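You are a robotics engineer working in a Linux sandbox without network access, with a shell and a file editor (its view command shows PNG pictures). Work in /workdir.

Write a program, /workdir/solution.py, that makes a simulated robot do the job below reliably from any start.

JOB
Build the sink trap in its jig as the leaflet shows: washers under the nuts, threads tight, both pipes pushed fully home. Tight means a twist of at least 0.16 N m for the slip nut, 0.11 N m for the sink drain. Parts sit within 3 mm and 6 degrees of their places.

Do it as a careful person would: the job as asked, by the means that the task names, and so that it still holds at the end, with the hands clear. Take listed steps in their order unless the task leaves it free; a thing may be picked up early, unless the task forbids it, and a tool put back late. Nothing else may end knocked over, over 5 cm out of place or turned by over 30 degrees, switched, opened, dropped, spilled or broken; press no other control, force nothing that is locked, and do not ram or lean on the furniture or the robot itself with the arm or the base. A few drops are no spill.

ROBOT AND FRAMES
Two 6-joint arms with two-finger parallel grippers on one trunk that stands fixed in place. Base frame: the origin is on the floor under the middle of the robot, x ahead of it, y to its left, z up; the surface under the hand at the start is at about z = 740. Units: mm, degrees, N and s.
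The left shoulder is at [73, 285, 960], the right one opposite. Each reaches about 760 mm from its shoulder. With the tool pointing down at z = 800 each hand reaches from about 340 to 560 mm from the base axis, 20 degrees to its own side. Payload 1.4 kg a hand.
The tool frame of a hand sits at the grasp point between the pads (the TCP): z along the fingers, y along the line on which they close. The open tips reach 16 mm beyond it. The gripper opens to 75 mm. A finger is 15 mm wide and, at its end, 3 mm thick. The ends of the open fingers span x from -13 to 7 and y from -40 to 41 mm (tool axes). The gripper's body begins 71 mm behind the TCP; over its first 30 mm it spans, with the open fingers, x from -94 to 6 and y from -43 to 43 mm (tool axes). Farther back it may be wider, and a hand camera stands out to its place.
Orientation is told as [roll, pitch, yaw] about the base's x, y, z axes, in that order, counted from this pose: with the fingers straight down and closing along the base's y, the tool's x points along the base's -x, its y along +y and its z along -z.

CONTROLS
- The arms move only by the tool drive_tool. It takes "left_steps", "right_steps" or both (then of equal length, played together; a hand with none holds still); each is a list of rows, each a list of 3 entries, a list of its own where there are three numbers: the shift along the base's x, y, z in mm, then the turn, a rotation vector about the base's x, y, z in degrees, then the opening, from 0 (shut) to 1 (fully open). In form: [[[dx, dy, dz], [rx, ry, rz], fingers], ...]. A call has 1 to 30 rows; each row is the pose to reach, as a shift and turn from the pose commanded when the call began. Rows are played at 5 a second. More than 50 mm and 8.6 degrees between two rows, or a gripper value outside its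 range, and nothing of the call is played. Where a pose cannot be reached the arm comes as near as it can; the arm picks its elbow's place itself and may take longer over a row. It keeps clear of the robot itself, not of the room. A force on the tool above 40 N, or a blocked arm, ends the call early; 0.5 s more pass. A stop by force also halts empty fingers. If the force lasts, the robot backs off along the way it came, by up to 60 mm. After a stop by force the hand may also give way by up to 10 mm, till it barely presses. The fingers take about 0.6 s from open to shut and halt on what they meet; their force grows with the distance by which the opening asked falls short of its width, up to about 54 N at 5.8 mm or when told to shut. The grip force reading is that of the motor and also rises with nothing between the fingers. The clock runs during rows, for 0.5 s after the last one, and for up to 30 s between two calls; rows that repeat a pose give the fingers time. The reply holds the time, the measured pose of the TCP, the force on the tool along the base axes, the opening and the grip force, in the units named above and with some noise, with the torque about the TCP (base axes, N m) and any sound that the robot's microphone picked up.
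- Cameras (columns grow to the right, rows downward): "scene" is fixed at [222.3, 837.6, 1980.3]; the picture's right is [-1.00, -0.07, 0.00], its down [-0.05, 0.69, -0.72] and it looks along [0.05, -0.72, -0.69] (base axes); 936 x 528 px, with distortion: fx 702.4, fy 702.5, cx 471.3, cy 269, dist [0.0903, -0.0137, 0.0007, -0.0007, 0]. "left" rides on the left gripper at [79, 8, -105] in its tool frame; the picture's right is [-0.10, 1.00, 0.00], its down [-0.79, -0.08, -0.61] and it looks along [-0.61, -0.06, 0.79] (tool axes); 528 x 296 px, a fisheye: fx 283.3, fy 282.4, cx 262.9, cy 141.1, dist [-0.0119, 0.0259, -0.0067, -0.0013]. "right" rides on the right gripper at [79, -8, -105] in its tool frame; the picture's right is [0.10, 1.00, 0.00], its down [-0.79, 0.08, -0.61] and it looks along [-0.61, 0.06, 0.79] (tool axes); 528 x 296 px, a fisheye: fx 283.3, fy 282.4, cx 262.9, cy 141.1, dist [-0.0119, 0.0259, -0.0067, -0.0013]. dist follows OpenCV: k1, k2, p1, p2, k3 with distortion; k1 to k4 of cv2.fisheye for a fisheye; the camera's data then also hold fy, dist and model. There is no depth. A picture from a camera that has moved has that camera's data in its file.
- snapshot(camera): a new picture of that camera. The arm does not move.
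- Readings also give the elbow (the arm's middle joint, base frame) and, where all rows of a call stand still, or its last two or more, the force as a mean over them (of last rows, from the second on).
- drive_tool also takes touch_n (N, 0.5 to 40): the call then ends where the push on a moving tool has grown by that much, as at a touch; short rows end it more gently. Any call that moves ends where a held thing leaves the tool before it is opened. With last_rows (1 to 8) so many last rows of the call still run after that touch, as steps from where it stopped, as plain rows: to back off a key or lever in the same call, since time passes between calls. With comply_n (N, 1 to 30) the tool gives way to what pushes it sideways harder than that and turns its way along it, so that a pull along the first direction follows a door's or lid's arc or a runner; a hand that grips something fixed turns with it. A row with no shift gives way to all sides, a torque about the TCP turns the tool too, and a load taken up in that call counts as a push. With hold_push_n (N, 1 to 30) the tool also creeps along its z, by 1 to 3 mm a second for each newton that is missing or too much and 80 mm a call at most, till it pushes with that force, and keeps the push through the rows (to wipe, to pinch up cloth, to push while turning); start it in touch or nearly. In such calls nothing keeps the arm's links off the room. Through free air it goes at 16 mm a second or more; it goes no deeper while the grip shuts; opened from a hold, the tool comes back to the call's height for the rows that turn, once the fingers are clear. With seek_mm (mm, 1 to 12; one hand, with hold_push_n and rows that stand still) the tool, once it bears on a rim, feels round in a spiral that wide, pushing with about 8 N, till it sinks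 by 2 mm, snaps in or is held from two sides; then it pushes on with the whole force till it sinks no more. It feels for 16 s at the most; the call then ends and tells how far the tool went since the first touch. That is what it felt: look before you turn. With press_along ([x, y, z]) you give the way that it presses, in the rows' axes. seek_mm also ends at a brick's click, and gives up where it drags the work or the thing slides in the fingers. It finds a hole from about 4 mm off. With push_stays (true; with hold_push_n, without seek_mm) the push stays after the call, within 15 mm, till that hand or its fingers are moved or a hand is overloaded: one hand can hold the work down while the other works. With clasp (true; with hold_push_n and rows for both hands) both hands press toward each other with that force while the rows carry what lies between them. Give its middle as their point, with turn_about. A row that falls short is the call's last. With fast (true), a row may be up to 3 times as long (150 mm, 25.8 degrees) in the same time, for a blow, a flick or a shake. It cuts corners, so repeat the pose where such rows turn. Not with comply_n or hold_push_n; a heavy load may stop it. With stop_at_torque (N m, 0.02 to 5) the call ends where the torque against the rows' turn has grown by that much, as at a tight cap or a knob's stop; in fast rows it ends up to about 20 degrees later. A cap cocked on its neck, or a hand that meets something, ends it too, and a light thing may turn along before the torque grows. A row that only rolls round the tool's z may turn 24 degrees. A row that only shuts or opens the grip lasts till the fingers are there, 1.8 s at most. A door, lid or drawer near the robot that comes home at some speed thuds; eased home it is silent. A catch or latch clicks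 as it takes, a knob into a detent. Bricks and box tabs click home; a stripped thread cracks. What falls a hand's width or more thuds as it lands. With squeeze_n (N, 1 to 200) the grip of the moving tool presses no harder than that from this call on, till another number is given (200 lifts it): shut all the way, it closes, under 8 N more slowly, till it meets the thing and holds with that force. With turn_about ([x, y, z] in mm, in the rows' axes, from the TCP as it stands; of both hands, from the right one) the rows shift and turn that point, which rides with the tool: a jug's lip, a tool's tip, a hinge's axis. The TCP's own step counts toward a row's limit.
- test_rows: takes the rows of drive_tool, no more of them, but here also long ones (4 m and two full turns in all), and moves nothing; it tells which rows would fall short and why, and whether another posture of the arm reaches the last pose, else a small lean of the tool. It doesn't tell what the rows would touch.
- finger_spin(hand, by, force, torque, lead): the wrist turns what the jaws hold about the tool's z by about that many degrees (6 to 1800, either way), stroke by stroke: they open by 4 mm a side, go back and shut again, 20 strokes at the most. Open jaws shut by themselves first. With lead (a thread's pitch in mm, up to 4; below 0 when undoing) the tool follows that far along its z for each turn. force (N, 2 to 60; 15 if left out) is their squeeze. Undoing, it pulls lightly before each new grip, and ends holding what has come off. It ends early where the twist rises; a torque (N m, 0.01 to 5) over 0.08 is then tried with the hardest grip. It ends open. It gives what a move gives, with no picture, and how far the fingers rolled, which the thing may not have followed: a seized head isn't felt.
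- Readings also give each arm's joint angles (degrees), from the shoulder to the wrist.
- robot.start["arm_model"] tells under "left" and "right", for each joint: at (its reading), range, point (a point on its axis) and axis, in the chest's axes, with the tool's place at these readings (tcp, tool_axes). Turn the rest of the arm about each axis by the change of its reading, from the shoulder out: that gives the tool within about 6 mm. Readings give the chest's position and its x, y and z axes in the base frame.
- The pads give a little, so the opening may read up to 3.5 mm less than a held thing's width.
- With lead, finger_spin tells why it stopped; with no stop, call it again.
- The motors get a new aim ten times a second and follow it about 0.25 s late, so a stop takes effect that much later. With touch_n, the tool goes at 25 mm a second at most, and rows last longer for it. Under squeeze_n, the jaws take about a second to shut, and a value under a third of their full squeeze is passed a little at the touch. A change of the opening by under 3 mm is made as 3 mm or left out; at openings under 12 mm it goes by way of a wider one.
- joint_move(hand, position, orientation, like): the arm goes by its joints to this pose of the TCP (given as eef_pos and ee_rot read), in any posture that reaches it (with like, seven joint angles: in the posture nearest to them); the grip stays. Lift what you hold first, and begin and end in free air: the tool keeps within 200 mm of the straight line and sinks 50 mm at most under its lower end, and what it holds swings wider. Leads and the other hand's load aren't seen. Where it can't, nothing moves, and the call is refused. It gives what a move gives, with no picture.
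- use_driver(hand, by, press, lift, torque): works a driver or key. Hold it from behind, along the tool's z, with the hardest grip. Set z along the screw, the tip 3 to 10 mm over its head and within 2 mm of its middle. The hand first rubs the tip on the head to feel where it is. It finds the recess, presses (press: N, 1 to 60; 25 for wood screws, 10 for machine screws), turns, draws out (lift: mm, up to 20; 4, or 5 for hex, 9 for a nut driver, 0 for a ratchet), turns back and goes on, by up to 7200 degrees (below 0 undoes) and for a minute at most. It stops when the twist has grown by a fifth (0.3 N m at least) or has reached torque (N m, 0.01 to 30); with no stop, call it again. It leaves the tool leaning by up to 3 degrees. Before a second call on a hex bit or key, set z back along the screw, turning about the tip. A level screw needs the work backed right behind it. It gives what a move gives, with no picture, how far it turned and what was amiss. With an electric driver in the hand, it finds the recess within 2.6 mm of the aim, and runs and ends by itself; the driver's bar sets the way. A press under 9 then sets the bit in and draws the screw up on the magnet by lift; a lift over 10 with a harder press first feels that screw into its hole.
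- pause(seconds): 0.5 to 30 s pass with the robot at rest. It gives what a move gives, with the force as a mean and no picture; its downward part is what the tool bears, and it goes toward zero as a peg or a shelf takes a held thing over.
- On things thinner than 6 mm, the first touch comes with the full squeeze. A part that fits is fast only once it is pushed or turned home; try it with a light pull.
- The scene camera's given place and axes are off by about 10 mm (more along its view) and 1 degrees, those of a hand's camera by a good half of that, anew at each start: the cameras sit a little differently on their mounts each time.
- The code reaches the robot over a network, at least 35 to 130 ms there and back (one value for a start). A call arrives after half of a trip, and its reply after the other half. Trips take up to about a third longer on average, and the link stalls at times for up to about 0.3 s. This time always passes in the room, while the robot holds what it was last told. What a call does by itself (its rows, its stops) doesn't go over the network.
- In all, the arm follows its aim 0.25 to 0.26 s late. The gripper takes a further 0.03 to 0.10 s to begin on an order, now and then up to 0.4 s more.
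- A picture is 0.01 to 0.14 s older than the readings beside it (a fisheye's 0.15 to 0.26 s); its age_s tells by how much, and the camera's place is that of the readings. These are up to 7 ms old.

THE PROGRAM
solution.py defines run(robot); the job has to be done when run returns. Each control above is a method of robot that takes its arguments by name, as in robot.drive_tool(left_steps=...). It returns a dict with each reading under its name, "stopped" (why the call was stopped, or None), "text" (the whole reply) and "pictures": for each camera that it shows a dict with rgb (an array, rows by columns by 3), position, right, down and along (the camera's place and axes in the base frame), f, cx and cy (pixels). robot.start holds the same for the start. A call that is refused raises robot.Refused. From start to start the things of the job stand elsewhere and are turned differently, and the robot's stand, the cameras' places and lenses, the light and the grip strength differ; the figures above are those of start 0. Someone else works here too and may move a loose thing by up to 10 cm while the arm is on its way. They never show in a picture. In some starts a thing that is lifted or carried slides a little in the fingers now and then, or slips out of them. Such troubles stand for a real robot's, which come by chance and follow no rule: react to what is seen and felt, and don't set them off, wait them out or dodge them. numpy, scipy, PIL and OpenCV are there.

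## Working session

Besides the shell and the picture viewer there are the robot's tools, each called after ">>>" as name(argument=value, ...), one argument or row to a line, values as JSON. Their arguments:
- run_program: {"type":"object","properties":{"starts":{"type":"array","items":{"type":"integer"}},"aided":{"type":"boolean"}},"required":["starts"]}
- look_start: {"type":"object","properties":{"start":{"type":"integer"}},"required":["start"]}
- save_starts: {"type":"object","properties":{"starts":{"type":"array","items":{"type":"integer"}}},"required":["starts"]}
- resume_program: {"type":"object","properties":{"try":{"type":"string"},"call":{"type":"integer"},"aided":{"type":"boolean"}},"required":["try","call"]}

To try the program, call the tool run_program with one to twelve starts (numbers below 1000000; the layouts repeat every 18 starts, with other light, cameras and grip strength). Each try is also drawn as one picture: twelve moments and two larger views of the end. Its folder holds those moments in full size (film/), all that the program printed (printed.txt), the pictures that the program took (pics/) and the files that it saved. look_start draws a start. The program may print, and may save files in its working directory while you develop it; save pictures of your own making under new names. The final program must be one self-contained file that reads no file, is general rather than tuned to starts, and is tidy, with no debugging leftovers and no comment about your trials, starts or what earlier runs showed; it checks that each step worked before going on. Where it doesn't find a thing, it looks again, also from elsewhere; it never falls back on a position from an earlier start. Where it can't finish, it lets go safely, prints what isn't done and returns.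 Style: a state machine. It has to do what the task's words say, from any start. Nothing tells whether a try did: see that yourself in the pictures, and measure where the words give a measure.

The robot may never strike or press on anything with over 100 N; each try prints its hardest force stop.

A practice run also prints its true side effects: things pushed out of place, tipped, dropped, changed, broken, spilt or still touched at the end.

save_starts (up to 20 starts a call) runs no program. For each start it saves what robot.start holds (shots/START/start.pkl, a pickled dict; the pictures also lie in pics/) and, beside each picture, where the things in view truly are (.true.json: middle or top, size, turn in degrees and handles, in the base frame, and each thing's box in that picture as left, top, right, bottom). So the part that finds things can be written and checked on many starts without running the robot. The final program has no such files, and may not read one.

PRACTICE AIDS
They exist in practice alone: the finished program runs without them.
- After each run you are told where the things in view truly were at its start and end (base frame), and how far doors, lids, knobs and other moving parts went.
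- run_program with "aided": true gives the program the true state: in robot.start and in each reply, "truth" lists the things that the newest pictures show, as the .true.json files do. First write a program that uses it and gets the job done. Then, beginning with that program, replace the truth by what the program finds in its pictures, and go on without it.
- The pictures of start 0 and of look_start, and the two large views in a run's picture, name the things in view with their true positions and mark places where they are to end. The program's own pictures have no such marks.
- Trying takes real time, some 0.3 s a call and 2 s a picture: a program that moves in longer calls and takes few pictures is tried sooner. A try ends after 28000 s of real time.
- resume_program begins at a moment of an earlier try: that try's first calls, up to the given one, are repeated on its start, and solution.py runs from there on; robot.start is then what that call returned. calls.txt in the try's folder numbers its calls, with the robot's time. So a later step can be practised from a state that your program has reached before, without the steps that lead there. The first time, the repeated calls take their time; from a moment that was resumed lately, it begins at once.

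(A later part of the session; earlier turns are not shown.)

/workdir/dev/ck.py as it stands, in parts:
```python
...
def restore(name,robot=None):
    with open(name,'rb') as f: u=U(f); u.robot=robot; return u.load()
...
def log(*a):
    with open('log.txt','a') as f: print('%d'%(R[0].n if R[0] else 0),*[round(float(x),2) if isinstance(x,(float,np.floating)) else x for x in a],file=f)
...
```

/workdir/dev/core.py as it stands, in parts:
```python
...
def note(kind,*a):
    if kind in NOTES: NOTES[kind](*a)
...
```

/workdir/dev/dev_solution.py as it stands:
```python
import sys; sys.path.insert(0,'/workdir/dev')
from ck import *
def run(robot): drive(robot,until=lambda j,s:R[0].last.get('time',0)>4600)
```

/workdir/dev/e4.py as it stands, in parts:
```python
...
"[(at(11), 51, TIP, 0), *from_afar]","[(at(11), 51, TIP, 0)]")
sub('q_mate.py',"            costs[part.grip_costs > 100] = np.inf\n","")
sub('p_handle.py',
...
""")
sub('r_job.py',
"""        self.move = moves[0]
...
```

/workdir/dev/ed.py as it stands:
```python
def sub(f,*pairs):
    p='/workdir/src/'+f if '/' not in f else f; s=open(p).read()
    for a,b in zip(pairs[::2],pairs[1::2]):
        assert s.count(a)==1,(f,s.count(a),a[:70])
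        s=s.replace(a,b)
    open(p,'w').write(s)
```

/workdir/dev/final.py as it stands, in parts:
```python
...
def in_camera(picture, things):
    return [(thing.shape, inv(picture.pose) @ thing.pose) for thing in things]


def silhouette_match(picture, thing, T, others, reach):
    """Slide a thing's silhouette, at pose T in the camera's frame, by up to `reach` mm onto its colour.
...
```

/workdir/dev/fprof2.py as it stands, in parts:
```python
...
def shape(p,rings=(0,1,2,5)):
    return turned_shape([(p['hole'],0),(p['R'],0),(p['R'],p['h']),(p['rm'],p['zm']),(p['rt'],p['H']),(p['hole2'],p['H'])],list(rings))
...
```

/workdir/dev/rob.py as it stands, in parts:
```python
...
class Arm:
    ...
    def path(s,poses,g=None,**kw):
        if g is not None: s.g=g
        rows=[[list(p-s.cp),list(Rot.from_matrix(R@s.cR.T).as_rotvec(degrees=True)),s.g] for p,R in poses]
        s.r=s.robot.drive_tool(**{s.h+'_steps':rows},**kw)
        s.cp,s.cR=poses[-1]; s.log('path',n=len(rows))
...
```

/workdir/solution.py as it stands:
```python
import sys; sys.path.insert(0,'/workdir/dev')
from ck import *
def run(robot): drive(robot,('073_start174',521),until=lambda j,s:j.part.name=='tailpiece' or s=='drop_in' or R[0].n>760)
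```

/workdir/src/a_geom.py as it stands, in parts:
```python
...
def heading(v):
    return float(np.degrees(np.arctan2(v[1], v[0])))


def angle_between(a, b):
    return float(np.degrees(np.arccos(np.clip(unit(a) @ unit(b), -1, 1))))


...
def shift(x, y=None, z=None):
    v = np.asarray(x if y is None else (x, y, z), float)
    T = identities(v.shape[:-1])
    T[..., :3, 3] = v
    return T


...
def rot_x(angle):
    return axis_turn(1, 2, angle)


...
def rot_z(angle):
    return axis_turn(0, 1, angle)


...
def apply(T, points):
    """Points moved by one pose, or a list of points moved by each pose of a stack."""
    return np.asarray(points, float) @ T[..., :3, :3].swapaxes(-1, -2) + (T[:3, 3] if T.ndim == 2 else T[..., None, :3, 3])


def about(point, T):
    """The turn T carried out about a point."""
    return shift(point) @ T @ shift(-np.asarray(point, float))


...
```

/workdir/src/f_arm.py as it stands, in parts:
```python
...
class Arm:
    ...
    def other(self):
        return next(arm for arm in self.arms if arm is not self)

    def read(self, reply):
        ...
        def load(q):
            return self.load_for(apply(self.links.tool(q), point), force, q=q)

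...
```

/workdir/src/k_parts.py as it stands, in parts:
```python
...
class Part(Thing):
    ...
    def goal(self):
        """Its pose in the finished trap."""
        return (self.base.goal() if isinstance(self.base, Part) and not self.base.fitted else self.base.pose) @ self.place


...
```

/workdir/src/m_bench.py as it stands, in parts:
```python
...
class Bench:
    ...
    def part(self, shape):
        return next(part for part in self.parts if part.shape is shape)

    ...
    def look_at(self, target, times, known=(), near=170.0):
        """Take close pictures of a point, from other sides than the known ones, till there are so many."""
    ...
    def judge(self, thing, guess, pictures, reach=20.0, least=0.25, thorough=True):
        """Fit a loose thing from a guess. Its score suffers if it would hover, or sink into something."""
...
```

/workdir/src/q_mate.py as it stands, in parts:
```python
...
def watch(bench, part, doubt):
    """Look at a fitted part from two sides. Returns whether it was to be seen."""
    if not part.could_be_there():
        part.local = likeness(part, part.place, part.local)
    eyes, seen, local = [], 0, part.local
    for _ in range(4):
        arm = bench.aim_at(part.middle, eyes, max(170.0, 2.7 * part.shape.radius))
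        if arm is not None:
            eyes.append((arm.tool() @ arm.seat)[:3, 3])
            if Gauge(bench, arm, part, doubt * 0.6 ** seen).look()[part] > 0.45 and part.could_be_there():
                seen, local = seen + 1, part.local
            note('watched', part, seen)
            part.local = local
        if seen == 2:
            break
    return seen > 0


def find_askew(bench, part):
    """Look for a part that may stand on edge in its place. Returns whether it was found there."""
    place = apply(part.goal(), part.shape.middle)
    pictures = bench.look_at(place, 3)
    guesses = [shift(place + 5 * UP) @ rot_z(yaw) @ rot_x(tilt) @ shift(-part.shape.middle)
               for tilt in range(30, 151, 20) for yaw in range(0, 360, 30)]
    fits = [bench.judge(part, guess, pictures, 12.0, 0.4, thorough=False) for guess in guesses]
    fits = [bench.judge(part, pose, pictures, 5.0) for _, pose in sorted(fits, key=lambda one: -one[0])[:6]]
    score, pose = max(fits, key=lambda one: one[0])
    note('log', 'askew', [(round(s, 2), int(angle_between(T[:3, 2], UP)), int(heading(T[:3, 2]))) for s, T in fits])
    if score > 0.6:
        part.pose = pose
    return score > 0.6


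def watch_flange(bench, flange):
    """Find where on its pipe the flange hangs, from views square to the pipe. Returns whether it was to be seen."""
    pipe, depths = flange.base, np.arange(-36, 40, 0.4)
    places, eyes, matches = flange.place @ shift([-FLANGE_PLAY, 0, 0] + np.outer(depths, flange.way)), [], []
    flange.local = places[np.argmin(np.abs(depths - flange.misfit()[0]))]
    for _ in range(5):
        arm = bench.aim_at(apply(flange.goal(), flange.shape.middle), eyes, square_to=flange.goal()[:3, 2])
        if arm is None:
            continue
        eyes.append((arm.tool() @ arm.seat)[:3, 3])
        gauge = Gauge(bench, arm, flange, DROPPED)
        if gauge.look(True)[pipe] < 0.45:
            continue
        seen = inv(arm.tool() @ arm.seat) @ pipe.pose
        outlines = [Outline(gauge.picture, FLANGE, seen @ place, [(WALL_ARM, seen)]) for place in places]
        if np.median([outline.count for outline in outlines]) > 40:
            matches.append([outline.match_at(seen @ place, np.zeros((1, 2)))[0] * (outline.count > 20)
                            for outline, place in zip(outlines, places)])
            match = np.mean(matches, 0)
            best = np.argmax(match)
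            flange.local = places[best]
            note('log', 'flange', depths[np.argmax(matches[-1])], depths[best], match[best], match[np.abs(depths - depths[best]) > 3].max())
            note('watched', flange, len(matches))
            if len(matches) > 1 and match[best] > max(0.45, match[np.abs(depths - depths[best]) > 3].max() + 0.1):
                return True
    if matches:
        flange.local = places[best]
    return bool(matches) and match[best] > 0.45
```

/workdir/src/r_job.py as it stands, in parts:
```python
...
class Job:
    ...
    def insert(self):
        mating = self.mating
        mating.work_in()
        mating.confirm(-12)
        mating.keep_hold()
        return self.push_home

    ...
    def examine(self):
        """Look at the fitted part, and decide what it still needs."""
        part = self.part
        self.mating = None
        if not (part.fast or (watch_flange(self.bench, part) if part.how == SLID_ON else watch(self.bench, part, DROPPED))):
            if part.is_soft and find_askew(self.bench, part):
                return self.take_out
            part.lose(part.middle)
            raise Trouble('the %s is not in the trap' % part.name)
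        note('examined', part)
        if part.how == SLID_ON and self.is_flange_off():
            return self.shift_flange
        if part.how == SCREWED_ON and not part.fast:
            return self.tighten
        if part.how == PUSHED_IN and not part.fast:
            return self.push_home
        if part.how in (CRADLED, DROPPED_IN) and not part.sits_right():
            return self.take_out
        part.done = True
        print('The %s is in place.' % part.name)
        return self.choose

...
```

View /workdir/dev/v.png

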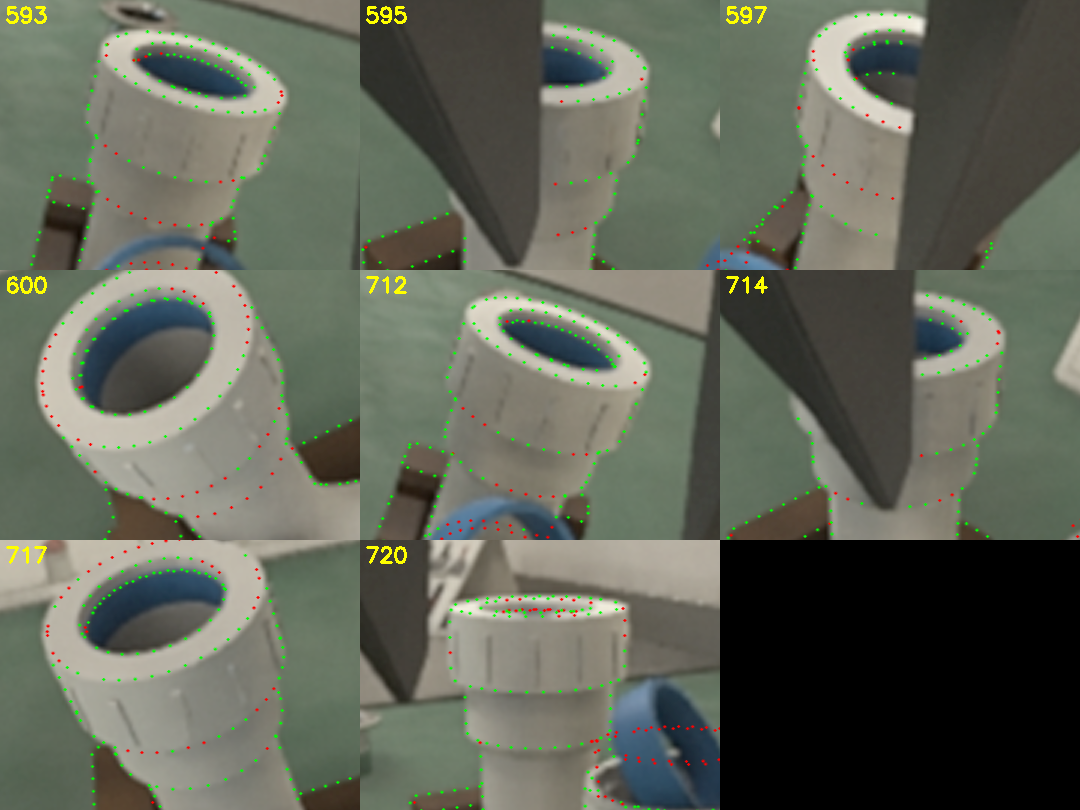

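```bash
cd /workdir/dev; cat > t12.py <<'E'
import sys,glob,collections
C=collections.Counter(); lows=[]
for run in sys.argv[1:]:
    for f in sorted(glob.glob('/workdir/runs/%s_*/log.txt'%run)):
        st=None; seq=[]
        for l in open(f):
            w=l.split()
            if len(w)>2 and w[1]=='STATE': st=w[2]; name=' '.join(w[3:-2]); seq=[]
            if st=='examine' and len(w)>2 and w[1]=='#watched': seq.append(w[2])
            if st=='examine' and len(w)>2 and w[1] in('EXAMINED','TROUBLE') and seq:
                C[name,''.join(seq)]+=1
                if name in('slip washer','gasket') and ''.join(seq)!='12': lows.append((f.split('/')[3],w[0],''.join(seq),' '.join(w[2:7]),w[-1]))
for k in sorted(C):
    if 'flange' not in k[0]: print(k,C[k],end='; ')
print()
for l in lows: print(*l)
E
python t12.py 069 070 072 073
cat > t13.py <<'E'
from ck import *
d='/workdir/runs/076_start174'
job,_=restore(d+'/ck_708_examine.pkl'); b=job.bench; part=b.parts[2]
for ns in ((712,714,717),(714,717,720),(593,595,597),(595,597,600)):
    pictures=[pickle.load(open(f'{d}/g/{n}.pkl','rb'))[0] for n in ns]
    t=time.time()
    place=apply(part.goal(),part.shape.middle)
    guesses=[shift(place+4*UP)@rot_z(yaw)@rot_x(tilt)@shift(-part.shape.middle) for tilt in range(0,91,10) for yaw in range(0,360,15)]
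    others=[b.parts[0],b.parts[3]]
    sc=np.array([[silhouette_match(p,part,inv(p.pose)@g,in_camera(p,others),8)[0] for p in pictures] for g in guesses]).mean(1)
    top=np.argsort(-sc)[:4]; print([(i//24*10,i%24*15,round(sc[i],2)) for i in top.tolist()],'upright %.2f'%sc[0],'%.1fs'%(time.time()-t))
    fits=[b.judge(part,guesses[i]@flip,pictures,8.) for i in top for flip in (IDENTITY,about(part.shape.middle,rot_x(180)))]
    print('   ',[(round(float(s),2),int(angle_between(T[:3,2],UP)),int(heading(T[:3,2]))) for s,T in fits],'%.1fs'%(time.time()-t))
E
python t13.py
```

```text
('gasket', '12') 35; ('sink drain', '0000') 1; ('sink drain', '12') 10; ('slip washer', '0000') 5; ('slip washer', '112') 1; ('slip washer', '12') 73; ('strainer', '012') 2; ('strainer', '12') 35; ('tailpiece', '0000') 2; ('trap bend', '12') 36; ('wall arm', '12') 2; 
070_start89 508 0000 the slip washer is not trap
070_start89 674 0000 the slip washer is not trap
070_start89 784 0000 the slip washer is not trap
070_start89 893 0000 the slip washer is not trap
072_start135 798 0000 the slip washer is not trap
073_start175 348 112 slip washer 0.3 0.5 1.1 t26
[(60, 45, np.float32(0.5)), (50, 45, np.float32(0.45)), (60, 60, np.float32(0.42)), (70, 45, np.float32(0.38))] upright 0.17 3.2s
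    [(0.67, 59, -45), (0.67, 120, 135), (0.68, 58, -45), (0.67, 121, 135), (0.68, 59, -45), (0.66, 120, 135), (0.68, 59, -45), (0.67, 120, 134)] 6.5s
[(60, 45, np.float32(0.52)), (50, 45, np.float32(0.46)), (60, 60, np.float32(0.43)), (40, 45, np.float32(0.38))] upright 0.19 2.4s
    [(0.69, 59, -45), (0.69, 120, 135), (0.69, 58, -44), (0.69, 121, 135), (0.61, 60, -43), (0.68, 120, 135), (0.38, 44, -49), (0.4, 133, 129)] 4.5s
[(60, 0, np.float32(0.47)), (50, 0, np.float32(0.43)), (70, 0, np.float32(0.4)), (60, 345, np.float32(0.39))] upright 0.26 2.2s
    [(0.59, 56, -90), (0.56, 122, 90), (0.59, 55, -90), (0.55, 125, 91), (0.58, 59, -90), (0.56, 119, 89), (0.6, 56, -90), (0.57, 120, 87)] 5.7s
[(60, 0, np.float32(0.47)), (50, 0, np.float32(0.46)), (60, 345, np.float32(0.4)), (40, 0, np.float32(0.38))] upright 0.24 2.4s
    [(0.63, 56, -89), (0.61, 123, 90), (0.62, 56, -89), (0.61, 124, 91), (0.63, 56, -89), (0.61, 122, 90), (0.5, 50, -87), (0.51, 130, 89)] 6.1s
```

```bash
cd /workdir/src && cat > /tmp/e2.py <<'E'
import sys,re; sys.path.insert(0,'/workdir/dev')
from ed import sub
s=open('q_mate.py').read()
a=s.index('def find_askew'); b=s.index('def watch_flange')
s=s[:a]+'''def find_askew(bench, part):
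    """Look for a ring that may lie at any slant in its place, or stand on edge. Returns whether it was found there."""
    def match(pose):
        return sum(silhouette_match(p, part, inv(p.pose) @ pose, in_camera(p, others), 8.0)[0] for p in pictures)

    place, others = apply(part.goal(), part.shape.middle), [other for other in bench.parts if other.fitted and not other.is_soft]
    pictures = bench.look_at(place, 3)
    guesses = [shift(place + 4 * UP) @ rot_z(yaw) @ rot_x(tilt) @ shift(-part.shape.middle)
               for tilt in range(5, 90, 10) for yaw in range(0, 360, 15)]
    score, pose = max((bench.judge(part, guess, pictures, 8.0) for guess in sorted(guesses, key=match)[-4:]), key=lambda one: one[0])
    note('log', 'askew', score, angle_between(pose[:3, 2], UP), heading(pose[:3, 2]))
    if score > 0.5:
        part.pose = pose
    return score > 0.5


'''+s[b:]
open('q_mate.py','w').write(s)
sub('q_mate.py','''    """Look at a fitted part from two sides. Returns whether it was to be seen."""''',
'''    """Look at a fitted part till it has been seen from two sides. Returns the share of the views that showed it."""''',
'''    return seen > 0
''','''    return seen / max(len(eyes), 1)
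''')
sub('r_job.py',
'''        if not (part.fast or (watch_flange(self.bench, part) if part.how == SLID_ON else watch(self.bench, part, DROPPED))):
            if part.is_soft and find_askew(self.bench, part):
                return self.take_out
''',
'''        seen = part.fast or (watch_flange(self.bench, part) if part.how == SLID_ON else watch(self.bench, part, DROPPED))
        if not (find_askew(self.bench, part) if part.is_soft and seen < 1 else seen):
''')
E
python /tmp/e2.py; grep -n "could_be_there" *.py; sed -n '/def examine/,/def is_flange_off/p' r_job.py; cd ../dev; python t_mock.py 15 9 2>&1 | tail -12
```

```text
k_parts.py:92:    def could_be_there(self):
q_mate.py:478:    if not part.could_be_there():
q_mate.py:485:            if Gauge(bench, arm, part, doubt * 0.6 ** seen).look()[part] > 0.45 and part.could_be_there():
    def examine(self):
        """Look at the fitted part, and decide what it still needs."""
        part = self.part
        self.mating = None
        seen = part.fast or (watch_flange(self.bench, part) if part.how == SLID_ON else watch(self.bench, part, DROPPED))
        if not (find_askew(self.bench, part) if part.is_soft and seen < 1 else seen):
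            part.lose(part.middle)
            raise Trouble('the %s is not in the trap' % part.name)
        note('examined', part)
        if part.how == SLID_ON and self.is_flange_off():
            return self.shift_flange
        if part.how == SCREWED_ON and not part.fast:
            return self.tighten
        if part.how == PUSHED_IN and not part.fast:
            return self.push_home
        if part.how in (CRADLED, DROPPED_IN) and not part.sits_right():
            return self.take_out
        part.done = True
        print('The %s is in place.' % part.name)
        return self.choose

    def is_flange_off(self):
The slip washer is in place.
The slip nut is in place.
The tailpiece is in place.
The wall arm is in place.
The wall flange is in place.
The gasket is in place.
The sink drain is in place.
The strainer is in place.
The trap is built.
9 sim 1155 cpu 60 606
[2.75 1.5 ] -> [-0.1  1.5]
[-0.45  1.5 ] -> [-0.45 -0.25]
```

```bash
cd /workdir; show(){ awk -v a=$2 -v b=$3 '$1>=a && $1<=b' runs/073_start$1/log.txt | grep -v "$4" | cut -c1-${5:-150}; }
for p in "170 1422" "177 1405" "178 1489"; do set -- $p; echo == $1; show $1 $(($2-40)) $2 "  path\|advance\|#" | tail -9; done; echo == 164;  show 164 955 990 "  path\|#g" | tail -28
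```

```text
== 170
1390    look depth -15.0 side 0.5 tilt 0.5 F [-1. -1. -1.] roll 4.5
1394    look depth -6.3 side 2.1 tilt 2.1 F [-1. -0. -1.] roll 4.5
1405   released 0.78 [-0.4  2.3 -0.1  1.4  0.4 -0. ] strainer 556 -45 973 y31 t4
1405 STATE examine strainer t=2544 cpu=313
1410 EXAMINED strainer -1.5 2.7 6.5 bend [-5.2  1.6  0.3  1.6  4.7 -0.1] strainer 556 -45 973 y31 t4
1410 STATE take_out strainer t=2556 cpu=316
1410 grasp 333.01 right 46.73 12.6 0
1422 TROUBLE the strainer did not sit right
1422 STATE recover strainer t=2577 cpu=321
== 177
1373    look depth -14.0 side 0.4 tilt 0.9 F [ 0.  2. -1.] roll 4.0
1380    look depth -6.7 side 2.0 tilt 0.9 F [-2. -1. -0.] roll 4.1
1388   released 0.7 [-5.   1.6 -0.8  0.4  3.7  0. ] strainer 506 5 973 y42 t4
1388 STATE examine strainer t=2495 cpu=291
1392 EXAMINED strainer 0.7 5.6 7.8 bend [-4.   1.7  0.2  1.8  3.9  0.1] strainer 506 5 973 y42 t4
1392 STATE take_out strainer t=2504 cpu=294
1392 grasp 328.89 right 40.82 12.6 0
1405 TROUBLE the strainer did not sit right
1405 STATE recover strainer t=2526 cpu=299
== 178
1457    look depth -15.1 side 0.6 tilt 0.0 F [1. 0. 1.] roll -4.2
1466    look depth -6.8 side 2.6 tilt 1.0 F [-2.  1. -1.] roll -4.1
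1474   released 0.74 [ 4.   3.2 -0.9  2.7 -4.9  0. ] strainer 505 77 967 y-115 t5
1474 STATE examine strainer t=2680 cpu=379
1478 EXAMINED strainer 0.4 6.0 11.2 bend [ 3.6  1.2  0.3  1.7 -3.9 -0.3] strainer 505 77 967 y-115 t5
1478 STATE take_out strainer t=2689 cpu=382
1478 grasp 330.35 left 44.22 12.6 0
1489 TROUBLE the strainer did not sit right
1489 STATE recover strainer t=2712 cpu=389
== 164
958 spin -0.15
959 push 4.0 True [ 2. -1.  6.] [0.07 0.08 0.02] -0.16 [ 0.1 -0.4  1.   0.1 -0.3 -0.1]
960 push 8.0 True [-3. -1.  8.] [ 0.13  0.02 -0.01] -0.16 [ 0.4 -0.5  1.6  0.2 -0.5 -0.1]
962 push 12.0 True [-1. -2. 12.] [ 0.15 -0.05 -0.04] -0.16 [ 0.5 -0.2  0.1  0.2 -0.  -0. ]
963 push 16.0 True [-4. -2. 18.] [ 0.19 -0.11 -0.04] -0.16 [ 0.5 -0.2  0.4  0.3  0.   0. ]
965 SOUND heard snap
965 push 20.0 True [-3. -2. 21.] [ 0.32 -0.09  0.03] -0.16 [ 0.3 -0.8 -0.7  0.2 -0.1 -0.1]
966 push 24.0 True [ 1. -5. 25.] [ 0.24 -0.07  0.01] -0.16 [-0.5 -0.5 -1.7  0.3 -0.  -0. ]
968 spin -0.15
968 roll [-1.91 -5.83]
974 roll [-1.86  4.22]
979 REACH left hand out of reach, approached as far as the arm can row 2 (row 2: joint 4 at its end (1 is at the shoulder); short by 13.0 mm and 0.0 d
979 TROUBLE the left hand ran into something
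979 STATE recover wall arm t=1757 cpu=216
981 STATE examine wall arm t=1760 cpu=216
981 EXAMINED wall arm -0.0 0.0 0.1 bend [ 4.5  1.3  0.5  1.9 -4.5 -0.7] arm 512 -39 870 y-90 t5
981 STATE choose wall arm t=1760 cpu=216
981 STATE plan wall flange t=1760 cpu=216
981 PLAN wall flange pick l z14 t45 j3=90 o17 | pass>r z3 | place r z3 t68 j3=124 o17
981 STATE handle wall flange t=1760 cpu=220
986 REACH left hand out of reach, approached as far as the arm can row 9 (row 9: joint 4 at its end (1 is at the shoulder); short by 7.0 mm and 1.0 de
986 TROUBLE the left arm was stopped on its way
986 STATE recover wall flange t=1777 cpu=221
987 STATE plan wall flange t=1778 cpu=221
987 STATE search wall flange t=1778 cpu=221
```

```bash
cd /workdir; cp -r src bak/src_077; cp dev/dev_solution.py solution.py
```

```text
(no output)
```

>>> run_program(
  starts=[180,181,182,183,184,185,186,187,188,189,190,191],
  aided=true,
)

```text
start 180: the program ran to its end; ended at 2349 s after 1093 calls; force stops 0; side effects: none; picture: runs/077_start180/film.png
truly, at the start (base frame, mm): trap bend middle [417.0, -285.0, 760.0], turned -140.0 degrees; slip washer middle [204.0, -555.0, 767.0], turned -137.0 degrees; slip washer middle [153.0, -603.0, 767.0], turned -137.0 degrees; wall flange middle [635.0, -175.0, 748.0], turned -111.0 degrees; tailpiece gasket middle [102.0, -651.0, 767.0], turned -137.0 degrees; drain strainer middle [144.0, -486.0, 757.0], turned 79.0 degrees; slip nut middle [355.0, -113.0, 750.0], turned 49.0 degrees; slip nut middle [630.0, -320.0, 750.0], turned 127.0 degrees; chrome tailpiece middle [344.0, -588.0, 756.0], turned 3.0 degrees; wall arm middle [-11.0, -764.0, 756.0], turned -47.0 degrees; sink drain middle [493.0, -31.0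, 759.0], turned 52.0 degrees; peg board middle [174.0, -632.0, 757.0], turned -137.0 degrees
truly, at the end (base frame, mm): trap bend middle [343.0, -449.0, 817.0], turned -136.0 degrees; slip washer middle [368.0, -424.0, 885.0], turned -95.0 degrees; slip washer middle [312.0, -479.0, 860.0], turned 45.0 degrees; wall flange middle [635.0, -175.0, 748.0], turned -111.0 degrees; tailpiece gasket middle [102.0, -651.0, 767.0], turned -137.0 degrees; drain strainer middle [144.0, -486.0, 757.0], turned 79.0 degrees; slip nut middle [313.0, -479.0, 858.0], turned 157.0 degrees; slip nut middle [369.0, -424.0, 884.0], turned -78.0 degrees; chrome tailpiece middle [623.0, -424.0, 756.0], turned 89.0 degrees; wall arm middle [-11.0, -764.0, 756.0], turned -47.0 degrees; sink drain middle [493.0, -31.0, 759.0], turned 52.0 degrees; peg board middle [174.0, -632.0, 757.0], turned -137.0 degrees; trap leaflet middle [584.0, -668.0, 873.0], turned -126.0 degrees
The trap bend is in place.
The slip washer is in place.
Trouble: the right arm was stopped on its way.
The slip washer is in place.
The slip nut is in place.
The slip washer is in place.
The slip nut is in place.
Trouble: the right arm was stopped on its way.
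Trouble: the tailpiece was not found.
Trouble: the tailpiece is not in the trap.
Trouble: the tailpiece was not found.
Trouble: the tailpiece is not in the trap.
Trouble: the tailpiece was not found.
Trouble: the tailpiece is not in the trap.
Trouble: the tailpiece was not found.
Trouble: the tailpiece is not in the trap.
Gave up: the tailpiece is not in the trap.
Not done: tailpiece, wall arm, wall flange, gasket, sink drain, strainer.

start 181: the program ran to its end; ended at 3959 s after 2298 calls; force stops 0; side effects: none; picture: runs/077_start181/film.png
truly, at the start (base frame, mm): trap bend middle [517.0, 174.0, 760.0], turned -90.0 degrees; slip washer middle [471.0, -193.0, 767.0], turned -85.0 degrees; slip washer middle [476.0, -263.0, 767.0], turned -85.0 degrees; wall flange middle [489.0, 330.0, 748.0], turned -113.0 degrees; tailpiece gasket middle [482.0, -333.0, 767.0], turned -85.0 degrees; drain strainer middle [394.0, -252.0, 757.0], turned 10.0 degrees; slip nut middle [295.0, 123.0, 750.0], turned -59.0 degrees; slip nut middle [644.0, 113.0, 750.0], turned 88.0 degrees; chrome tailpiece middle [661.0, -154.0, 756.0], turned -165.0 degrees; wall arm middle [592.0, -501.0, 756.0], turned -23.0 degrees; sink drain middle [331.0, 347.0, 759.0], turned -101.0 degrees; peg board middle [512.0, -265.0, 757.0], turned -85.0 degrees
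truly, at the end (base frame, mm): trap bend middle [510.0, -25.0, 817.0], turned -90.0 degrees; wall flange middle [510.0, -185.0, 909.0], turned 179.0 degrees; drain strainer middle [512.0, 16.0, 970.0], turned 40.0 degrees; slip nut middle [511.0, -65.0, 861.0], turned 101.0 degrees; slip nut middle [511.0, 15.0, 881.0], turned -101.0 degrees; chrome tailpiece middle [511.0, 15.0, 896.0], turned -35.0 degrees; wall arm middle [510.0, -135.0, 880.0], turned -90.0 degrees; sink drain middle [512.0, 15.0, 947.0], turned -179.0 degrees; peg board middle [512.0, -265.0, 757.0], turned -85.0 degrees
The trap bend is in place.
The slip washer is in place.
The slip washer is in place.
The slip nut is in place.
The slip washer is in place.
The slip nut is in place.
Trouble: the trap bend is not to be seen.
Trouble: the right arm cannot reach that far.
Trouble: the trap bend is not to be seen.
Trouble: the trap bend is not to be seen.
The tailpiece is in place.
The wall arm is in place.
Trouble: the wall arm is not to be seen.
Trouble: the wall flange sticks on its way in.
Trouble: the wall flange was held awkwardly.
Trouble: the fingers did not get round the wall flange.
Trouble: the hand was stopped while reaching for the wall flange.
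Trouble: the wall flange does not go on.
The wall flange is in place.
The gasket is in place.
The sink drain is in place.
Trouble: the strainer is not in the trap.
Trouble: the strainer was not found.
The strainer is in place.
The wall flange is in place.
The trap is built.

start 182: the program ran to its end; ended at 2724 s after 1497 calls; force stops 0; side effects: none; picture: runs/077_start182/film.png
truly, at the start (base frame, mm): trap bend middle [585.0, 273.0, 760.0], turned -93.0 degrees; slip washer middle [383.0, -86.0, 767.0], turned -103.0 degrees; slip washer middle [367.0, -154.0, 767.0], turned -103.0 degrees; wall flange middle [596.0, 476.0, 748.0], turned -172.0 degrees; tailpiece gasket middle [351.0, -222.0, 767.0], turned -103.0 degrees; drain strainer middle [622.0, 54.0, 757.0], turned 138.0 degrees; slip nut middle [485.0, 388.0, 750.0], turned -85.0 degrees; slip nut middle [417.0, 575.0, 750.0], turned -92.0 degrees; chrome tailpiece middle [421.0, -256.0, 770.0], turned 168.0 degrees; wall arm middle [493.0, -395.0, 756.0], turned -5.0 degrees; sink drain middle [724.0, 393.0, 759.0], turned 127.0 degrees; peg board middle [400.0, -167.0, 757.0], turned -103.0 degrees
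truly, at the end (base frame, mm): trap bend middle [510.0, 75.0, 817.0], turned -90.0 degrees; wall flange middle [509.0, -83.0, 911.0], turned 180.0 degrees; drain strainer middle [511.0, 118.0, 970.0], turned 166.0 degrees; slip nut middle [510.0, 36.0, 862.0], turned 88.0 degrees; slip nut middle [511.0, 116.0, 880.0], turned 29.0 degrees; chrome tailpiece middle [511.0, 117.0, 896.0], turned -167.0 degrees; wall arm middle [509.0, -33.0, 882.0], turned -91.0 degrees; sink drain middle [511.0, 118.0, 946.0], turned 74.0 degrees; peg board middle [400.0, -167.0, 757.0], turned -103.0 degrees
The trap bend is in place.
The slip washer is in place.
The slip washer is in place.
The slip nut is in place.
The slip washer is in place.
The slip nut is in place.
The tailpiece is in place.
Trouble: the left arm cannot reach that far.
The wall arm is in place.
Trouble: the fingers did not close on the wall flange.
The wall flange is in place.
The gasket is in place.
The sink drain is in place.
The strainer is in place.
The wall flange is in place.
The trap is built.

start 183: the program ran to its end; ended at 2557 s after 1509 calls; force stops 0; side effects: none; picture: runs/077_start183/film.png
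truly, at the start (base frame, mm): trap bend middle [462.0, 213.0, 760.0], turned -86.0 degrees; slip washer middle [400.0, -109.0, 767.0], turned -110.0 degrees; slip washer middle [375.0, -175.0, 767.0], turned -110.0 degrees; wall flange middle [515.0, 473.0, 748.0], turned 51.0 degrees; tailpiece gasket middle [351.0, -241.0, 767.0], turned -110.0 degrees; drain strainer middle [650.0, -163.0, 757.0], turned -48.0 degrees; slip nut middle [326.0, 272.0, 750.0], turned 149.0 degrees; slip nut middle [370.0, 443.0, 750.0], turned 153.0 degrees; chrome tailpiece middle [613.0, -283.0, 756.0], turned 68.0 degrees; wall arm middle [466.0, -449.0, 756.0], turned -23.0 degrees; sink drain middle [591.0, 356.0, 759.0], turned -114.0 degrees; peg board middle [406.0, -192.0, 757.0], turned -110.0 degrees
truly, at the end (base frame, mm): trap bend middle [510.0, 25.0, 817.0], turned -90.0 degrees; wall flange middle [510.0, -136.0, 908.0], turned 0.0 degrees; drain strainer middle [509.0, 65.0, 970.0], turned -38.0 degrees; slip nut middle [510.0, 65.0, 881.0], turned -11.0 degrees; slip nut middle [510.0, -15.0, 861.0], turned -57.0 degrees; chrome tailpiece middle [510.0, 65.0, 897.0], turned 81.0 degrees; wall arm middle [510.0, -85.0, 880.0], turned -90.0 degrees; sink drain middle [510.0, 65.0, 947.0], turned -163.0 degrees; peg board middle [406.0, -191.0, 757.0], turned -111.0 degrees
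The trap bend is in place.
The slip washer is in place.
The slip washer is in place.
The slip nut is in place.
The slip washer is in place.
The slip nut is in place.
The tailpiece is in place.
The wall arm is in place.
The wall flange is in place.
The gasket is in place.
The sink drain is in place.
The strainer is in place.
The wall flange is in place.
The trap is built.

start 184: the program ran to its end; ended at 2514 s after 1449 calls; force stops 0; side effects: none; picture: runs/077_start184/film.png
truly, at the start (base frame, mm): trap bend middle [439.0, 243.0, 760.0], turned -82.0 degrees; slip washer middle [448.0, -98.0, 767.0], turned -98.0 degrees; slip washer middle [438.0, -167.0, 767.0], turned -98.0 degrees; wall flange middle [410.0, 603.0, 748.0], turned 153.0 degrees; tailpiece gasket middle [428.0, -236.0, 767.0], turned -98.0 degrees; drain strainer middle [606.0, -209.0, 757.0], turned 178.0 degrees; slip nut middle [515.0, 454.0, 750.0], turned -87.0 degrees; slip nut middle [533.0, 554.0, 750.0], turned 168.0 degrees; chrome tailpiece middle [640.0, 131.0, 756.0], turned 165.0 degrees; wall arm middle [462.0, -400.0, 756.0], turned 20.0 degrees; sink drain middle [606.0, 433.0, 759.0], turned -42.0 degrees; peg board middle [472.0, -177.0, 757.0], turned -98.0 degrees
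truly, at the end (base frame, mm): trap bend middle [510.0, 75.0, 817.0], turned -90.0 degrees; wall flange middle [512.0, -84.0, 910.0], turned -176.0 degrees; drain strainer middle [511.0, 116.0, 970.0], turned 175.0 degrees; slip nut middle [511.0, 35.0, 862.0], turned 74.0 degrees; slip nut middle [510.0, 115.0, 881.0], turned -61.0 degrees; chrome tailpiece middle [511.0, 116.0, 896.0], turned -168.0 degrees; wall arm middle [512.0, -34.0, 881.0], turned -89.0 degrees; sink drain middle [511.0, 116.0, 947.0], turned -87.0 degrees; peg board middle [472.0, -177.0, 757.0], turned -99.0 degrees
The trap bend is in place.
The slip washer is in place.
The slip washer is in place.
The slip nut is in place.
Trouble: the slip washer did not sit right.
The slip washer is in place.
The slip nut is in place.
The tailpiece is in place.
Trouble: the wall arm does not go home.
The wall arm is in place.
Trouble: the wall flange sticks on its way in.
The wall flange is in place.
The gasket is in place.
The sink drain is in place.
The strainer is in place.
The wall flange is in place.
The trap is built.

start 185: the program ran to its end; ended at 3485 s after 2186 calls; force stops 0; side effects: none; picture: runs/077_start185/film.png
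truly, at the start (base frame, mm): trap bend middle [640.0, 215.0, 760.0], turned -91.0 degrees; slip washer middle [440.0, -155.0, 767.0], turned -93.0 degrees; slip washer middle [436.0, -225.0, 767.0], turned -93.0 degrees; wall flange middle [714.0, 398.0, 748.0], turned 102.0 degrees; tailpiece gasket middle [432.0, -295.0, 767.0], turned -93.0 degrees; drain strainer middle [512.0, 24.0, 769.0], turned -24.0 degrees; slip nut middle [503.0, 489.0, 750.0], turned -14.0 degrees; slip nut middle [513.0, 372.0, 750.0], turned 176.0 degrees; chrome tailpiece middle [539.0, -493.0, 756.0], turned 175.0 degrees; wall arm middle [584.0, -411.0, 756.0], turned 0.0 degrees; sink drain middle [391.0, 289.0, 759.0], turned 141.0 degrees; peg board middle [471.0, -232.0, 757.0], turned -93.0 degrees
truly, at the end (base frame, mm): trap bend middle [560.0, 25.0, 817.0], turned -91.0 degrees; wall flange middle [556.0, -135.0, 910.0], turned -2.0 degrees; drain strainer middle [559.0, 66.0, 970.0], turned -22.0 degrees; slip nut middle [560.0, 65.0, 881.0], turned 137.0 degrees; slip nut middle [559.0, -15.0, 862.0], turned -32.0 degrees; chrome tailpiece middle [560.0, 65.0, 896.0], turned 102.0 degrees; wall arm middle [558.0, -84.0, 881.0], turned -91.0 degrees; sink drain middle [560.0, 66.0, 947.0], turned 89.0 degrees; peg board middle [470.0, -232.0, 757.0], turned -93.0 degrees
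The trap bend is in place.
The slip washer is in place.
Trouble: the slip washer does not go in.
Trouble: the slip washer did not sit right.
The slip washer is in place.
The slip nut is in place.
The slip washer is in place.
The slip nut is in place.
The tailpiece is in place.
The wall arm is in place.
The wall flange is in place.
The gasket is in place.
The sink drain is in place.
The strainer is in place.
The wall flange is in place.
The trap is built.

start 186: the program ran to its end; ended at 2602 s after 1554 calls; force stops 0; side effects: none; picture: runs/077_start186/film.png
truly, at the start (base frame, mm): trap bend middle [535.0, 215.0, 760.0], turned -101.0 degrees; slip washer middle [456.0, -204.0, 767.0], turned -84.0 degrees; slip washer middle [463.0, -273.0, 767.0], turned -84.0 degrees; wall flange middle [687.0, 375.0, 748.0], turned 91.0 degrees; tailpiece gasket middle [470.0, -343.0, 767.0], turned -84.0 degrees; drain strainer middle [428.0, -112.0, 757.0], turned -35.0 degrees; slip nut middle [403.0, 147.0, 750.0], turned 138.0 degrees; slip nut middle [692.0, 245.0, 750.0], turned -176.0 degrees; chrome tailpiece middle [647.0, -283.0, 756.0], turned 30.0 degrees; wall arm middle [608.0, -491.0, 756.0], turned -21.0 degrees; sink drain middle [536.0, 346.0, 759.0], turned -26.0 degrees; peg board middle [498.0, -275.0, 757.0], turned -84.0 degrees
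truly, at the end (base frame, mm): trap bend middle [510.0, -25.0, 817.0], turned -90.0 degrees; wall flange middle [512.0, -183.0, 911.0], turned 177.0 degrees; drain strainer middle [512.0, 18.0, 970.0], turned -25.0 degrees; slip nut middle [511.0, -64.0, 862.0], turned -60.0 degrees; slip nut middle [511.0, 16.0, 880.0], turned -19.0 degrees; chrome tailpiece middle [511.0, 17.0, 896.0], turned -142.0 degrees; wall arm middle [511.0, -133.0, 882.0], turned -90.0 degrees; sink drain middle [512.0, 18.0, 946.0], turned -68.0 degrees; peg board middle [498.0, -275.0, 757.0], turned -85.0 degrees
The trap bend is in place.
The slip washer is in place.
The slip washer is in place.
The slip nut is in place.
The slip washer is in place.
The slip nut is in place.
The tailpiece is in place.
The wall arm is in place.
The wall flange is in place.
The gasket is in place.
The sink drain is in place.
The strainer is in place.
The wall flange is in place.
The trap is built.

start 187: the program ran to its end; ended at 2782 s after 1613 calls; force stops 0; side effects: none; picture: runs/077_start187/film.png
truly, at the start (base frame, mm): trap bend middle [442.0, 244.0, 760.0], turned -107.0 degrees; slip washer middle [464.0, -101.0, 767.0], turned -91.0 degrees; slip washer middle [463.0, -171.0, 767.0], turned -91.0 degrees; wall flange middle [434.0, 539.0, 748.0], turned 73.0 degrees; tailpiece gasket middle [462.0, -241.0, 767.0], turned -91.0 degrees; drain strainer middle [585.0, -36.0, 762.0], turned 41.0 degrees; slip nut middle [418.0, 102.0, 750.0], turned 33.0 degrees; slip nut middle [612.0, 270.0, 750.0], turned 45.0 degrees; chrome tailpiece middle [658.0, -102.0, 756.0], turned 16.0 degrees; wall arm middle [552.0, -378.0, 756.0], turned -7.0 degrees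; sink drain middle [703.0, 486.0, 759.0], turned 118.0 degrees; peg board middle [498.0, -177.0, 757.0], turned -91.0 degrees
truly, at the end (base frame, mm): trap bend middle [510.0, 75.0, 817.0], turned -90.0 degrees; wall flange middle [508.0, -85.0, 909.0], turned 0.0 degrees; drain strainer middle [508.0, 115.0, 970.0], turned 101.0 degrees; slip nut middle [509.0, 115.0, 881.0], turned -135.0 degrees; slip nut middle [509.0, 35.0, 861.0], turned 173.0 degrees; chrome tailpiece middle [509.0, 115.0, 896.0], turned -150.0 degrees; wall arm middle [509.0, -35.0, 880.0], turned -90.0 degrees; sink drain middle [508.0, 115.0, 947.0], turned 66.0 degrees; peg board middle [497.0, -177.0, 757.0], turned -91.0 degrees
The trap bend is in place.
The slip washer is in place.
The slip washer is in place.
The slip nut is in place.
The slip washer is in place.
The slip nut is in place.
The tailpiece is in place.
The wall arm is in place.
Trouble: the wall flange is not where it should be.
The wall flange is in place.
The gasket is in place.
The sink drain is in place.
The strainer is in place.
The wall flange is in place.
The trap is built.

start 188: the program ran to its end; ended at 2360 s after 1366 calls; force stops 0; side effects: none; picture: runs/077_start188/film.png
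truly, at the start (base frame, mm): trap bend middle [551.0, 113.0, 760.0], turned -89.0 degrees; slip washer middle [383.0, -226.0, 767.0], turned -62.0 degrees; slip washer middle [416.0, -287.0, 767.0], turned -62.0 degrees; wall flange middle [676.0, 403.0, 748.0], turned 130.0 degrees; tailpiece gasket middle [449.0, -349.0, 767.0], turned -62.0 degrees; drain strainer middle [490.0, -220.0, 771.0], turned 7.0 degrees; slip nut middle [307.0, 158.0, 750.0], turned 122.0 degrees; slip nut middle [519.0, 295.0, 750.0], turned -47.0 degrees; chrome tailpiece middle [394.0, -447.0, 756.0], turned 101.0 degrees; wall arm middle [724.0, -448.0, 756.0], turned -30.0 degrees; sink drain middle [706.0, 239.0, 759.0], turned -55.0 degrees; peg board middle [449.0, -275.0, 757.0], turned -62.0 degrees
truly, at the end (base frame, mm): trap bend middle [560.0, -75.0, 817.0], turned -90.0 degrees; wall flange middle [559.0, -232.0, 911.0], turned 179.0 degrees; drain strainer middle [558.0, -32.0, 970.0], turned 22.0 degrees; slip nut middle [559.0, -114.0, 862.0], turned -90.0 degrees; slip nut middle [559.0, -34.0, 880.0], turned 119.0 degrees; chrome tailpiece middle [559.0, -33.0, 896.0], turned 176.0 degrees; wall arm middle [559.0, -183.0, 882.0], turned -90.0 degrees; sink drain middle [558.0, -32.0, 946.0], turned -84.0 degrees; peg board middle [449.0, -275.0, 757.0], turned -62.0 degrees
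The trap bend is in place.
The slip washer is in place.
The slip washer is in place.
The slip nut is in place.
The slip washer is in place.
The slip nut is in place.
The tailpiece is in place.
The wall arm is in place.
The wall flange is in place.
The gasket is in place.
The sink drain is in place.
The strainer is in place.
The wall flange is in place.
The trap is built.

start 189: the program ran to its end; ended at 2732 s after 1511 calls; force stops 0; side effects: none; picture: runs/077_start189/film.png
truly, at the start (base frame, mm): trap bend middle [459.0, -20.0, 760.0], turned -92.0 degrees; slip washer middle [467.0, -390.0, 767.0], turned -99.0 degrees; slip washer middle [457.0, -460.0, 767.0], turned -99.0 degrees; wall flange middle [482.0, 249.0, 748.0], turned 103.0 degrees; tailpiece gasket middle [446.0, -529.0, 767.0], turned -99.0 degrees; drain strainer middle [427.0, -301.0, 757.0], turned 78.0 degrees; slip nut middle [663.0, 40.0, 750.0], turned 142.0 degrees; slip nut middle [582.0, 127.0, 750.0], turned 66.0 degrees; chrome tailpiece middle [452.0, -199.0, 768.0], turned -3.0 degrees; wall arm middle [477.0, -684.0, 756.0], turned -15.0 degrees; sink drain middle [750.0, 72.0, 759.0], turned -91.0 degrees; peg board middle [491.0, -470.0, 757.0], turned -99.0 degrees
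truly, at the end (base frame, mm): trap bend middle [510.0, -225.0, 817.0], turned -90.0 degrees; wall flange middle [511.0, -383.0, 911.0], turned 0.0 degrees; drain strainer middle [511.0, -183.0, 970.0], turned 85.0 degrees; slip nut middle [511.0, -184.0, 881.0], turned -88.0 degrees; slip nut middle [511.0, -264.0, 862.0], turned -162.0 degrees; chrome tailpiece middle [511.0, -184.0, 896.0], turned 158.0 degrees; wall arm middle [511.0, -333.0, 881.0], turned -90.0 degrees; sink drain middle [511.0, -183.0, 946.0], turned -159.0 degrees; peg board middle [491.0, -470.0, 757.0], turned -99.0 degrees
Trouble: the left arm was stopped on its way.
The trap bend is in place.
The slip washer is in place.
The slip washer is in place.
The slip nut is in place.
The slip washer is in place.
Trouble: the hand was stopped while turning the slip nut.
The slip nut is in place.
The tailpiece is in place.
The wall arm is in place.
The wall flange is in place.
The gasket is in place.
The sink drain is in place.
The strainer is in place.
The trap is built.

start 190: the program ran to its end; ended at 3646 s after 1783 calls; force stops 0; side effects: none; picture: runs/077_start190/film.png
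truly, at the start (base frame, mm): trap bend middle [386.0, -90.0, 760.0], turned -87.0 degrees; slip washer middle [482.0, -412.0, 767.0], turned -88.0 degrees; slip washer middle [485.0, -482.0, 767.0], turned -88.0 degrees; wall flange middle [413.0, 211.0, 748.0], turned -86.0 degrees; tailpiece gasket middle [489.0, -552.0, 767.0], turned -88.0 degrees; drain strainer middle [396.0, -471.0, 757.0], turned 126.0 degrees; slip nut middle [513.0, 128.0, 750.0], turned -29.0 degrees; slip nut middle [588.0, 303.0, 750.0], turned 65.0 degrees; chrome tailpiece middle [655.0, -520.0, 756.0], turned 147.0 degrees; wall arm middle [464.0, -682.0, 756.0], turned -17.0 degrees; sink drain middle [673.0, -35.0, 759.0], turned -33.0 degrees; peg board middle [521.0, -485.0, 757.0], turned -88.0 degrees
truly, at the end (base frame, mm): trap bend middle [509.0, -225.0, 819.0], turned -90.0 degrees; wall flange middle [667.0, -380.0, 748.0], turned 4.0 degrees; tailpiece gasket middle [489.0, -552.0, 767.0], turned -88.0 degrees; drain strainer middle [396.0, -471.0, 757.0], turned 126.0 degrees; slip nut middle [508.0, -260.0, 868.0], turned 119.0 degrees; slip nut middle [508.0, -178.0, 878.0], turned 115.0 degrees; chrome tailpiece middle [507.0, -176.0, 894.0], turned -50.0 degrees; wall arm middle [508.0, -327.0, 894.0], turned -89.0 degrees; sink drain middle [673.0, -35.0, 759.0], turned -33.0 degrees; peg board middle [521.0, -485.0, 757.0], turned -88.0 degrees
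The trap bend is in place.
The slip washer is in place.
The slip washer is in place.
The slip nut is in place.
The slip washer is in place.
The slip nut is in place.
Trouble: the tailpiece is not where it should be.
The tailpiece is in place.
Trouble: the left arm was stopped on its way.
The wall arm is in place.
Trouble: the wall flange does not go on.
Trouble: the right arm was stopped on its way.
Trouble: the right arm was stopped on its way.
Trouble: there is no free way for the right arm.
Trouble: the left arm was stopped on its way.
Trouble: there is no free way for the right arm.
Trouble: the right arm was stopped on its way.
Trouble: there is no free way for the right arm.
Trouble: the right arm was stopped on its way.
Gave up: the right arm was stopped on its way.
Not done: wall flange, gasket, sink drain, strainer.

start 191: the program ran to its end; ended at 3176 s after 1723 calls; force stops 1, the hardest at 40 N; side effects: none; picture: runs/077_start191/film.png
truly, at the start (base frame, mm): trap bend middle [531.0, 85.0, 760.0], turned -101.0 degrees; slip washer middle [371.0, -303.0, 767.0], turned -91.0 degrees; slip washer middle [369.0, -373.0, 767.0], turned -91.0 degrees; wall flange middle [409.0, 251.0, 748.0], turned -153.0 degrees; tailpiece gasket middle [368.0, -443.0, 767.0], turned -91.0 degrees; drain strainer middle [448.0, -424.0, 771.0], turned -55.0 degrees; slip nut middle [347.0, 16.0, 750.0], turned -165.0 degrees; slip nut middle [710.0, 82.0, 750.0], turned 173.0 degrees; chrome tailpiece middle [482.0, -127.0, 768.0], turned -39.0 degrees; wall arm middle [504.0, -594.0, 756.0], turned 13.0 degrees; sink drain middle [541.0, 382.0, 759.0], turned 150.0 degrees; peg board middle [404.0, -379.0, 757.0], turned -91.0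 degrees
truly, at the end (base frame, mm): trap bend middle [510.0, -125.0, 817.0], turned -90.0 degrees; wall flange middle [509.0, -286.0, 909.0], turned 1.0 degrees; drain strainer middle [511.0, -84.0, 970.0], turned -3.0 degrees; slip nut middle [510.0, -165.0, 861.0], turned -10.0 degrees; slip nut middle [510.0, -85.0, 881.0], turned -38.0 degrees; chrome tailpiece middle [511.0, -85.0, 896.0], turned 127.0 degrees; wall arm middle [510.0, -235.0, 880.0], turned -91.0 degrees; sink drain middle [511.0, -85.0, 947.0], turned 100.0 degrees; peg board middle [404.0, -379.0, 757.0], turned -91.0 degrees
Trouble: the right hand ran into something.
The trap bend is in place.
The slip washer is in place.
The slip washer is in place.
The slip nut is in place.
The slip washer is in place.
The slip nut is in place.
Trouble: the tailpiece lies a little way from where it was.
The tailpiece is in place.
Trouble: the wall arm is not where it should be.
The wall arm is in place.
The wall flange is in place.
The gasket is in place.
The sink drain is in place.
The strainer is in place.
The wall flange is in place.
The trap is built.
```

```bash
cd /workdir; show(){ awk -v a=$2 -v b=$3 '$1>=a && $1<=b' runs/077_start$1/log.txt | grep -v "$4" | cut -c1-${5:-170}; }
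grep -n "STOCK\|TROUBLE\|REACH\|STOPPED\|SOUND\|PLAN tail" runs/077_start180/log.txt | cut -d: -f2- | cut -c1-260 | head -16; n=$(grep "STATE look_for_thread" runs/077_start180/log.txt | head -1 | cut -d' ' -f1); show 180 $n $((n+75)) "  path\|advance\|#" 200 | head -50
```

```text
133 STOCK board:130,-639,747/0 bend:401,-304,760/87 washe:166,-564,766/0 washe:112,-609,766/0 nut:613,-358,750/0 nut:352,-131,750/0 tailp:309,-608,755/90 arm:-61,-766,755/90 flang:633,-213,748/0 gaske:58,-653,766/0 drain:495,-58,759/0 strai:117,-491,756/0
264 STOPPED drive_tool stopped in row 9 (right hand): the held thing left the tool; the commanded pose is now the measured one
264 SOUND heard thud
264 TROUBLE the right arm was stopped on its way
358 STOCK board:130,-639,747/0 washe:221,-589,758/0 nut:613,-358,750/0 nut:352,-131,750/0 tailp:309,-608,755/90 arm:-61,-766,755/90 flang:633,-213,748/0 gaske:58,-653,766/0 drain:495,-58,759/0 strai:117,-491,756/0
676 PLAN tailpiece pick r z55 t0 j3=85 o22 | put r z55 t0 j3=98 o22 | pick r z55 t45 j3=103 o22 | place r z55 t48 j3=111 o22
690 PLAN tailpiece put r z54 t0 j3=98 o22 | pick r z55 t45 j3=103 o22 | place r z55 t48 j3=111 o22
692 STOPPED drive_tool stopped in row 16 (right hand): the held thing left the tool; the commanded pose is now the measured one
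692 SOUND heard thud
692 TROUBLE the right arm was stopped on its way
785 STOCK board:130,-639,747/0 tailp:? arm:-61,-766,755/90 flang:633,-213,748/0 gaske:58,-653,766/0 drain:495,-58,759/0 strai:117,-491,756/0
785 TROUBLE the tailpiece was not found
797 TROUBLE the tailpiece is not in the trap
884 STOCK board:130,-639,747/0 tailp:? arm:-61,-766,755/90 flang:633,-213,748/0 gaske:58,-653,766/0 drain:495,-58,759/0 strai:117,-491,756/0
884 TROUBLE the tailpiece was not found
894 TROUBLE the tailpiece is not in the trap
670 STATE examine slip nut t=1287 cpu=130
670 EXAMINED slip nut -1.2 0.1 0.5 bend [-3.5 -0.1 -0.5  0.1  3.9 -0.9] nut 313 -479 858 y157 t4
670 STATE choose slip nut t=1287 cpu=130
670 STATE plan tailpiece t=1287 cpu=130
670 STATE look_for_thread tailpiece t=1287 cpu=130
673 thread 0.79 1.43
676 thread 0.63 2.8
676 STATE plan tailpiece t=1300 cpu=131
676 PLAN tailpiece pick r z55 t0 j3=85 o22 | put r z55 t0 j3=98 o22 | pick r z55 t45 j3=103 o22 | place r z55 t48 j3=111 o22
676 STATE handle tailpiece t=1300 cpu=137
679   spotted tailpiece 0.69 [-0.2  0.3 -0.1  0.  -0.5 -0.1]
687   reached 0.92 [ 0.8  0.2  1.2 -0.1 -0.7 -0.1]
688   closed 31.1 32 54.0
690 STATE plan tailpiece t=1323 cpu=139
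690 PLAN tailpiece put r z54 t0 j3=98 o22 | pick r z55 t45 j3=103 o22 | place r z55 t48 j3=111 o22
690 STATE handle tailpiece t=1323 cpu=142
692 STOPPED drive_tool stopped in row 16 (right hand): the held thing left the tool; the commanded pose is now the measured one
692 SOUND heard thud
692 TROUBLE the right arm was stopped on its way
692 STATE recover tailpiece t=1335 cpu=143
693 STATE plan tailpiece t=1336 cpu=143
693 STATE search tailpiece t=1336 cpu=143
734 still there peg board 0.93
734 still there wall arm 0.91
734 still there wall flange 0.82
734 still there gasket 0.53
734 still there sink drain 0.8
734 still there strainer 0.93
```

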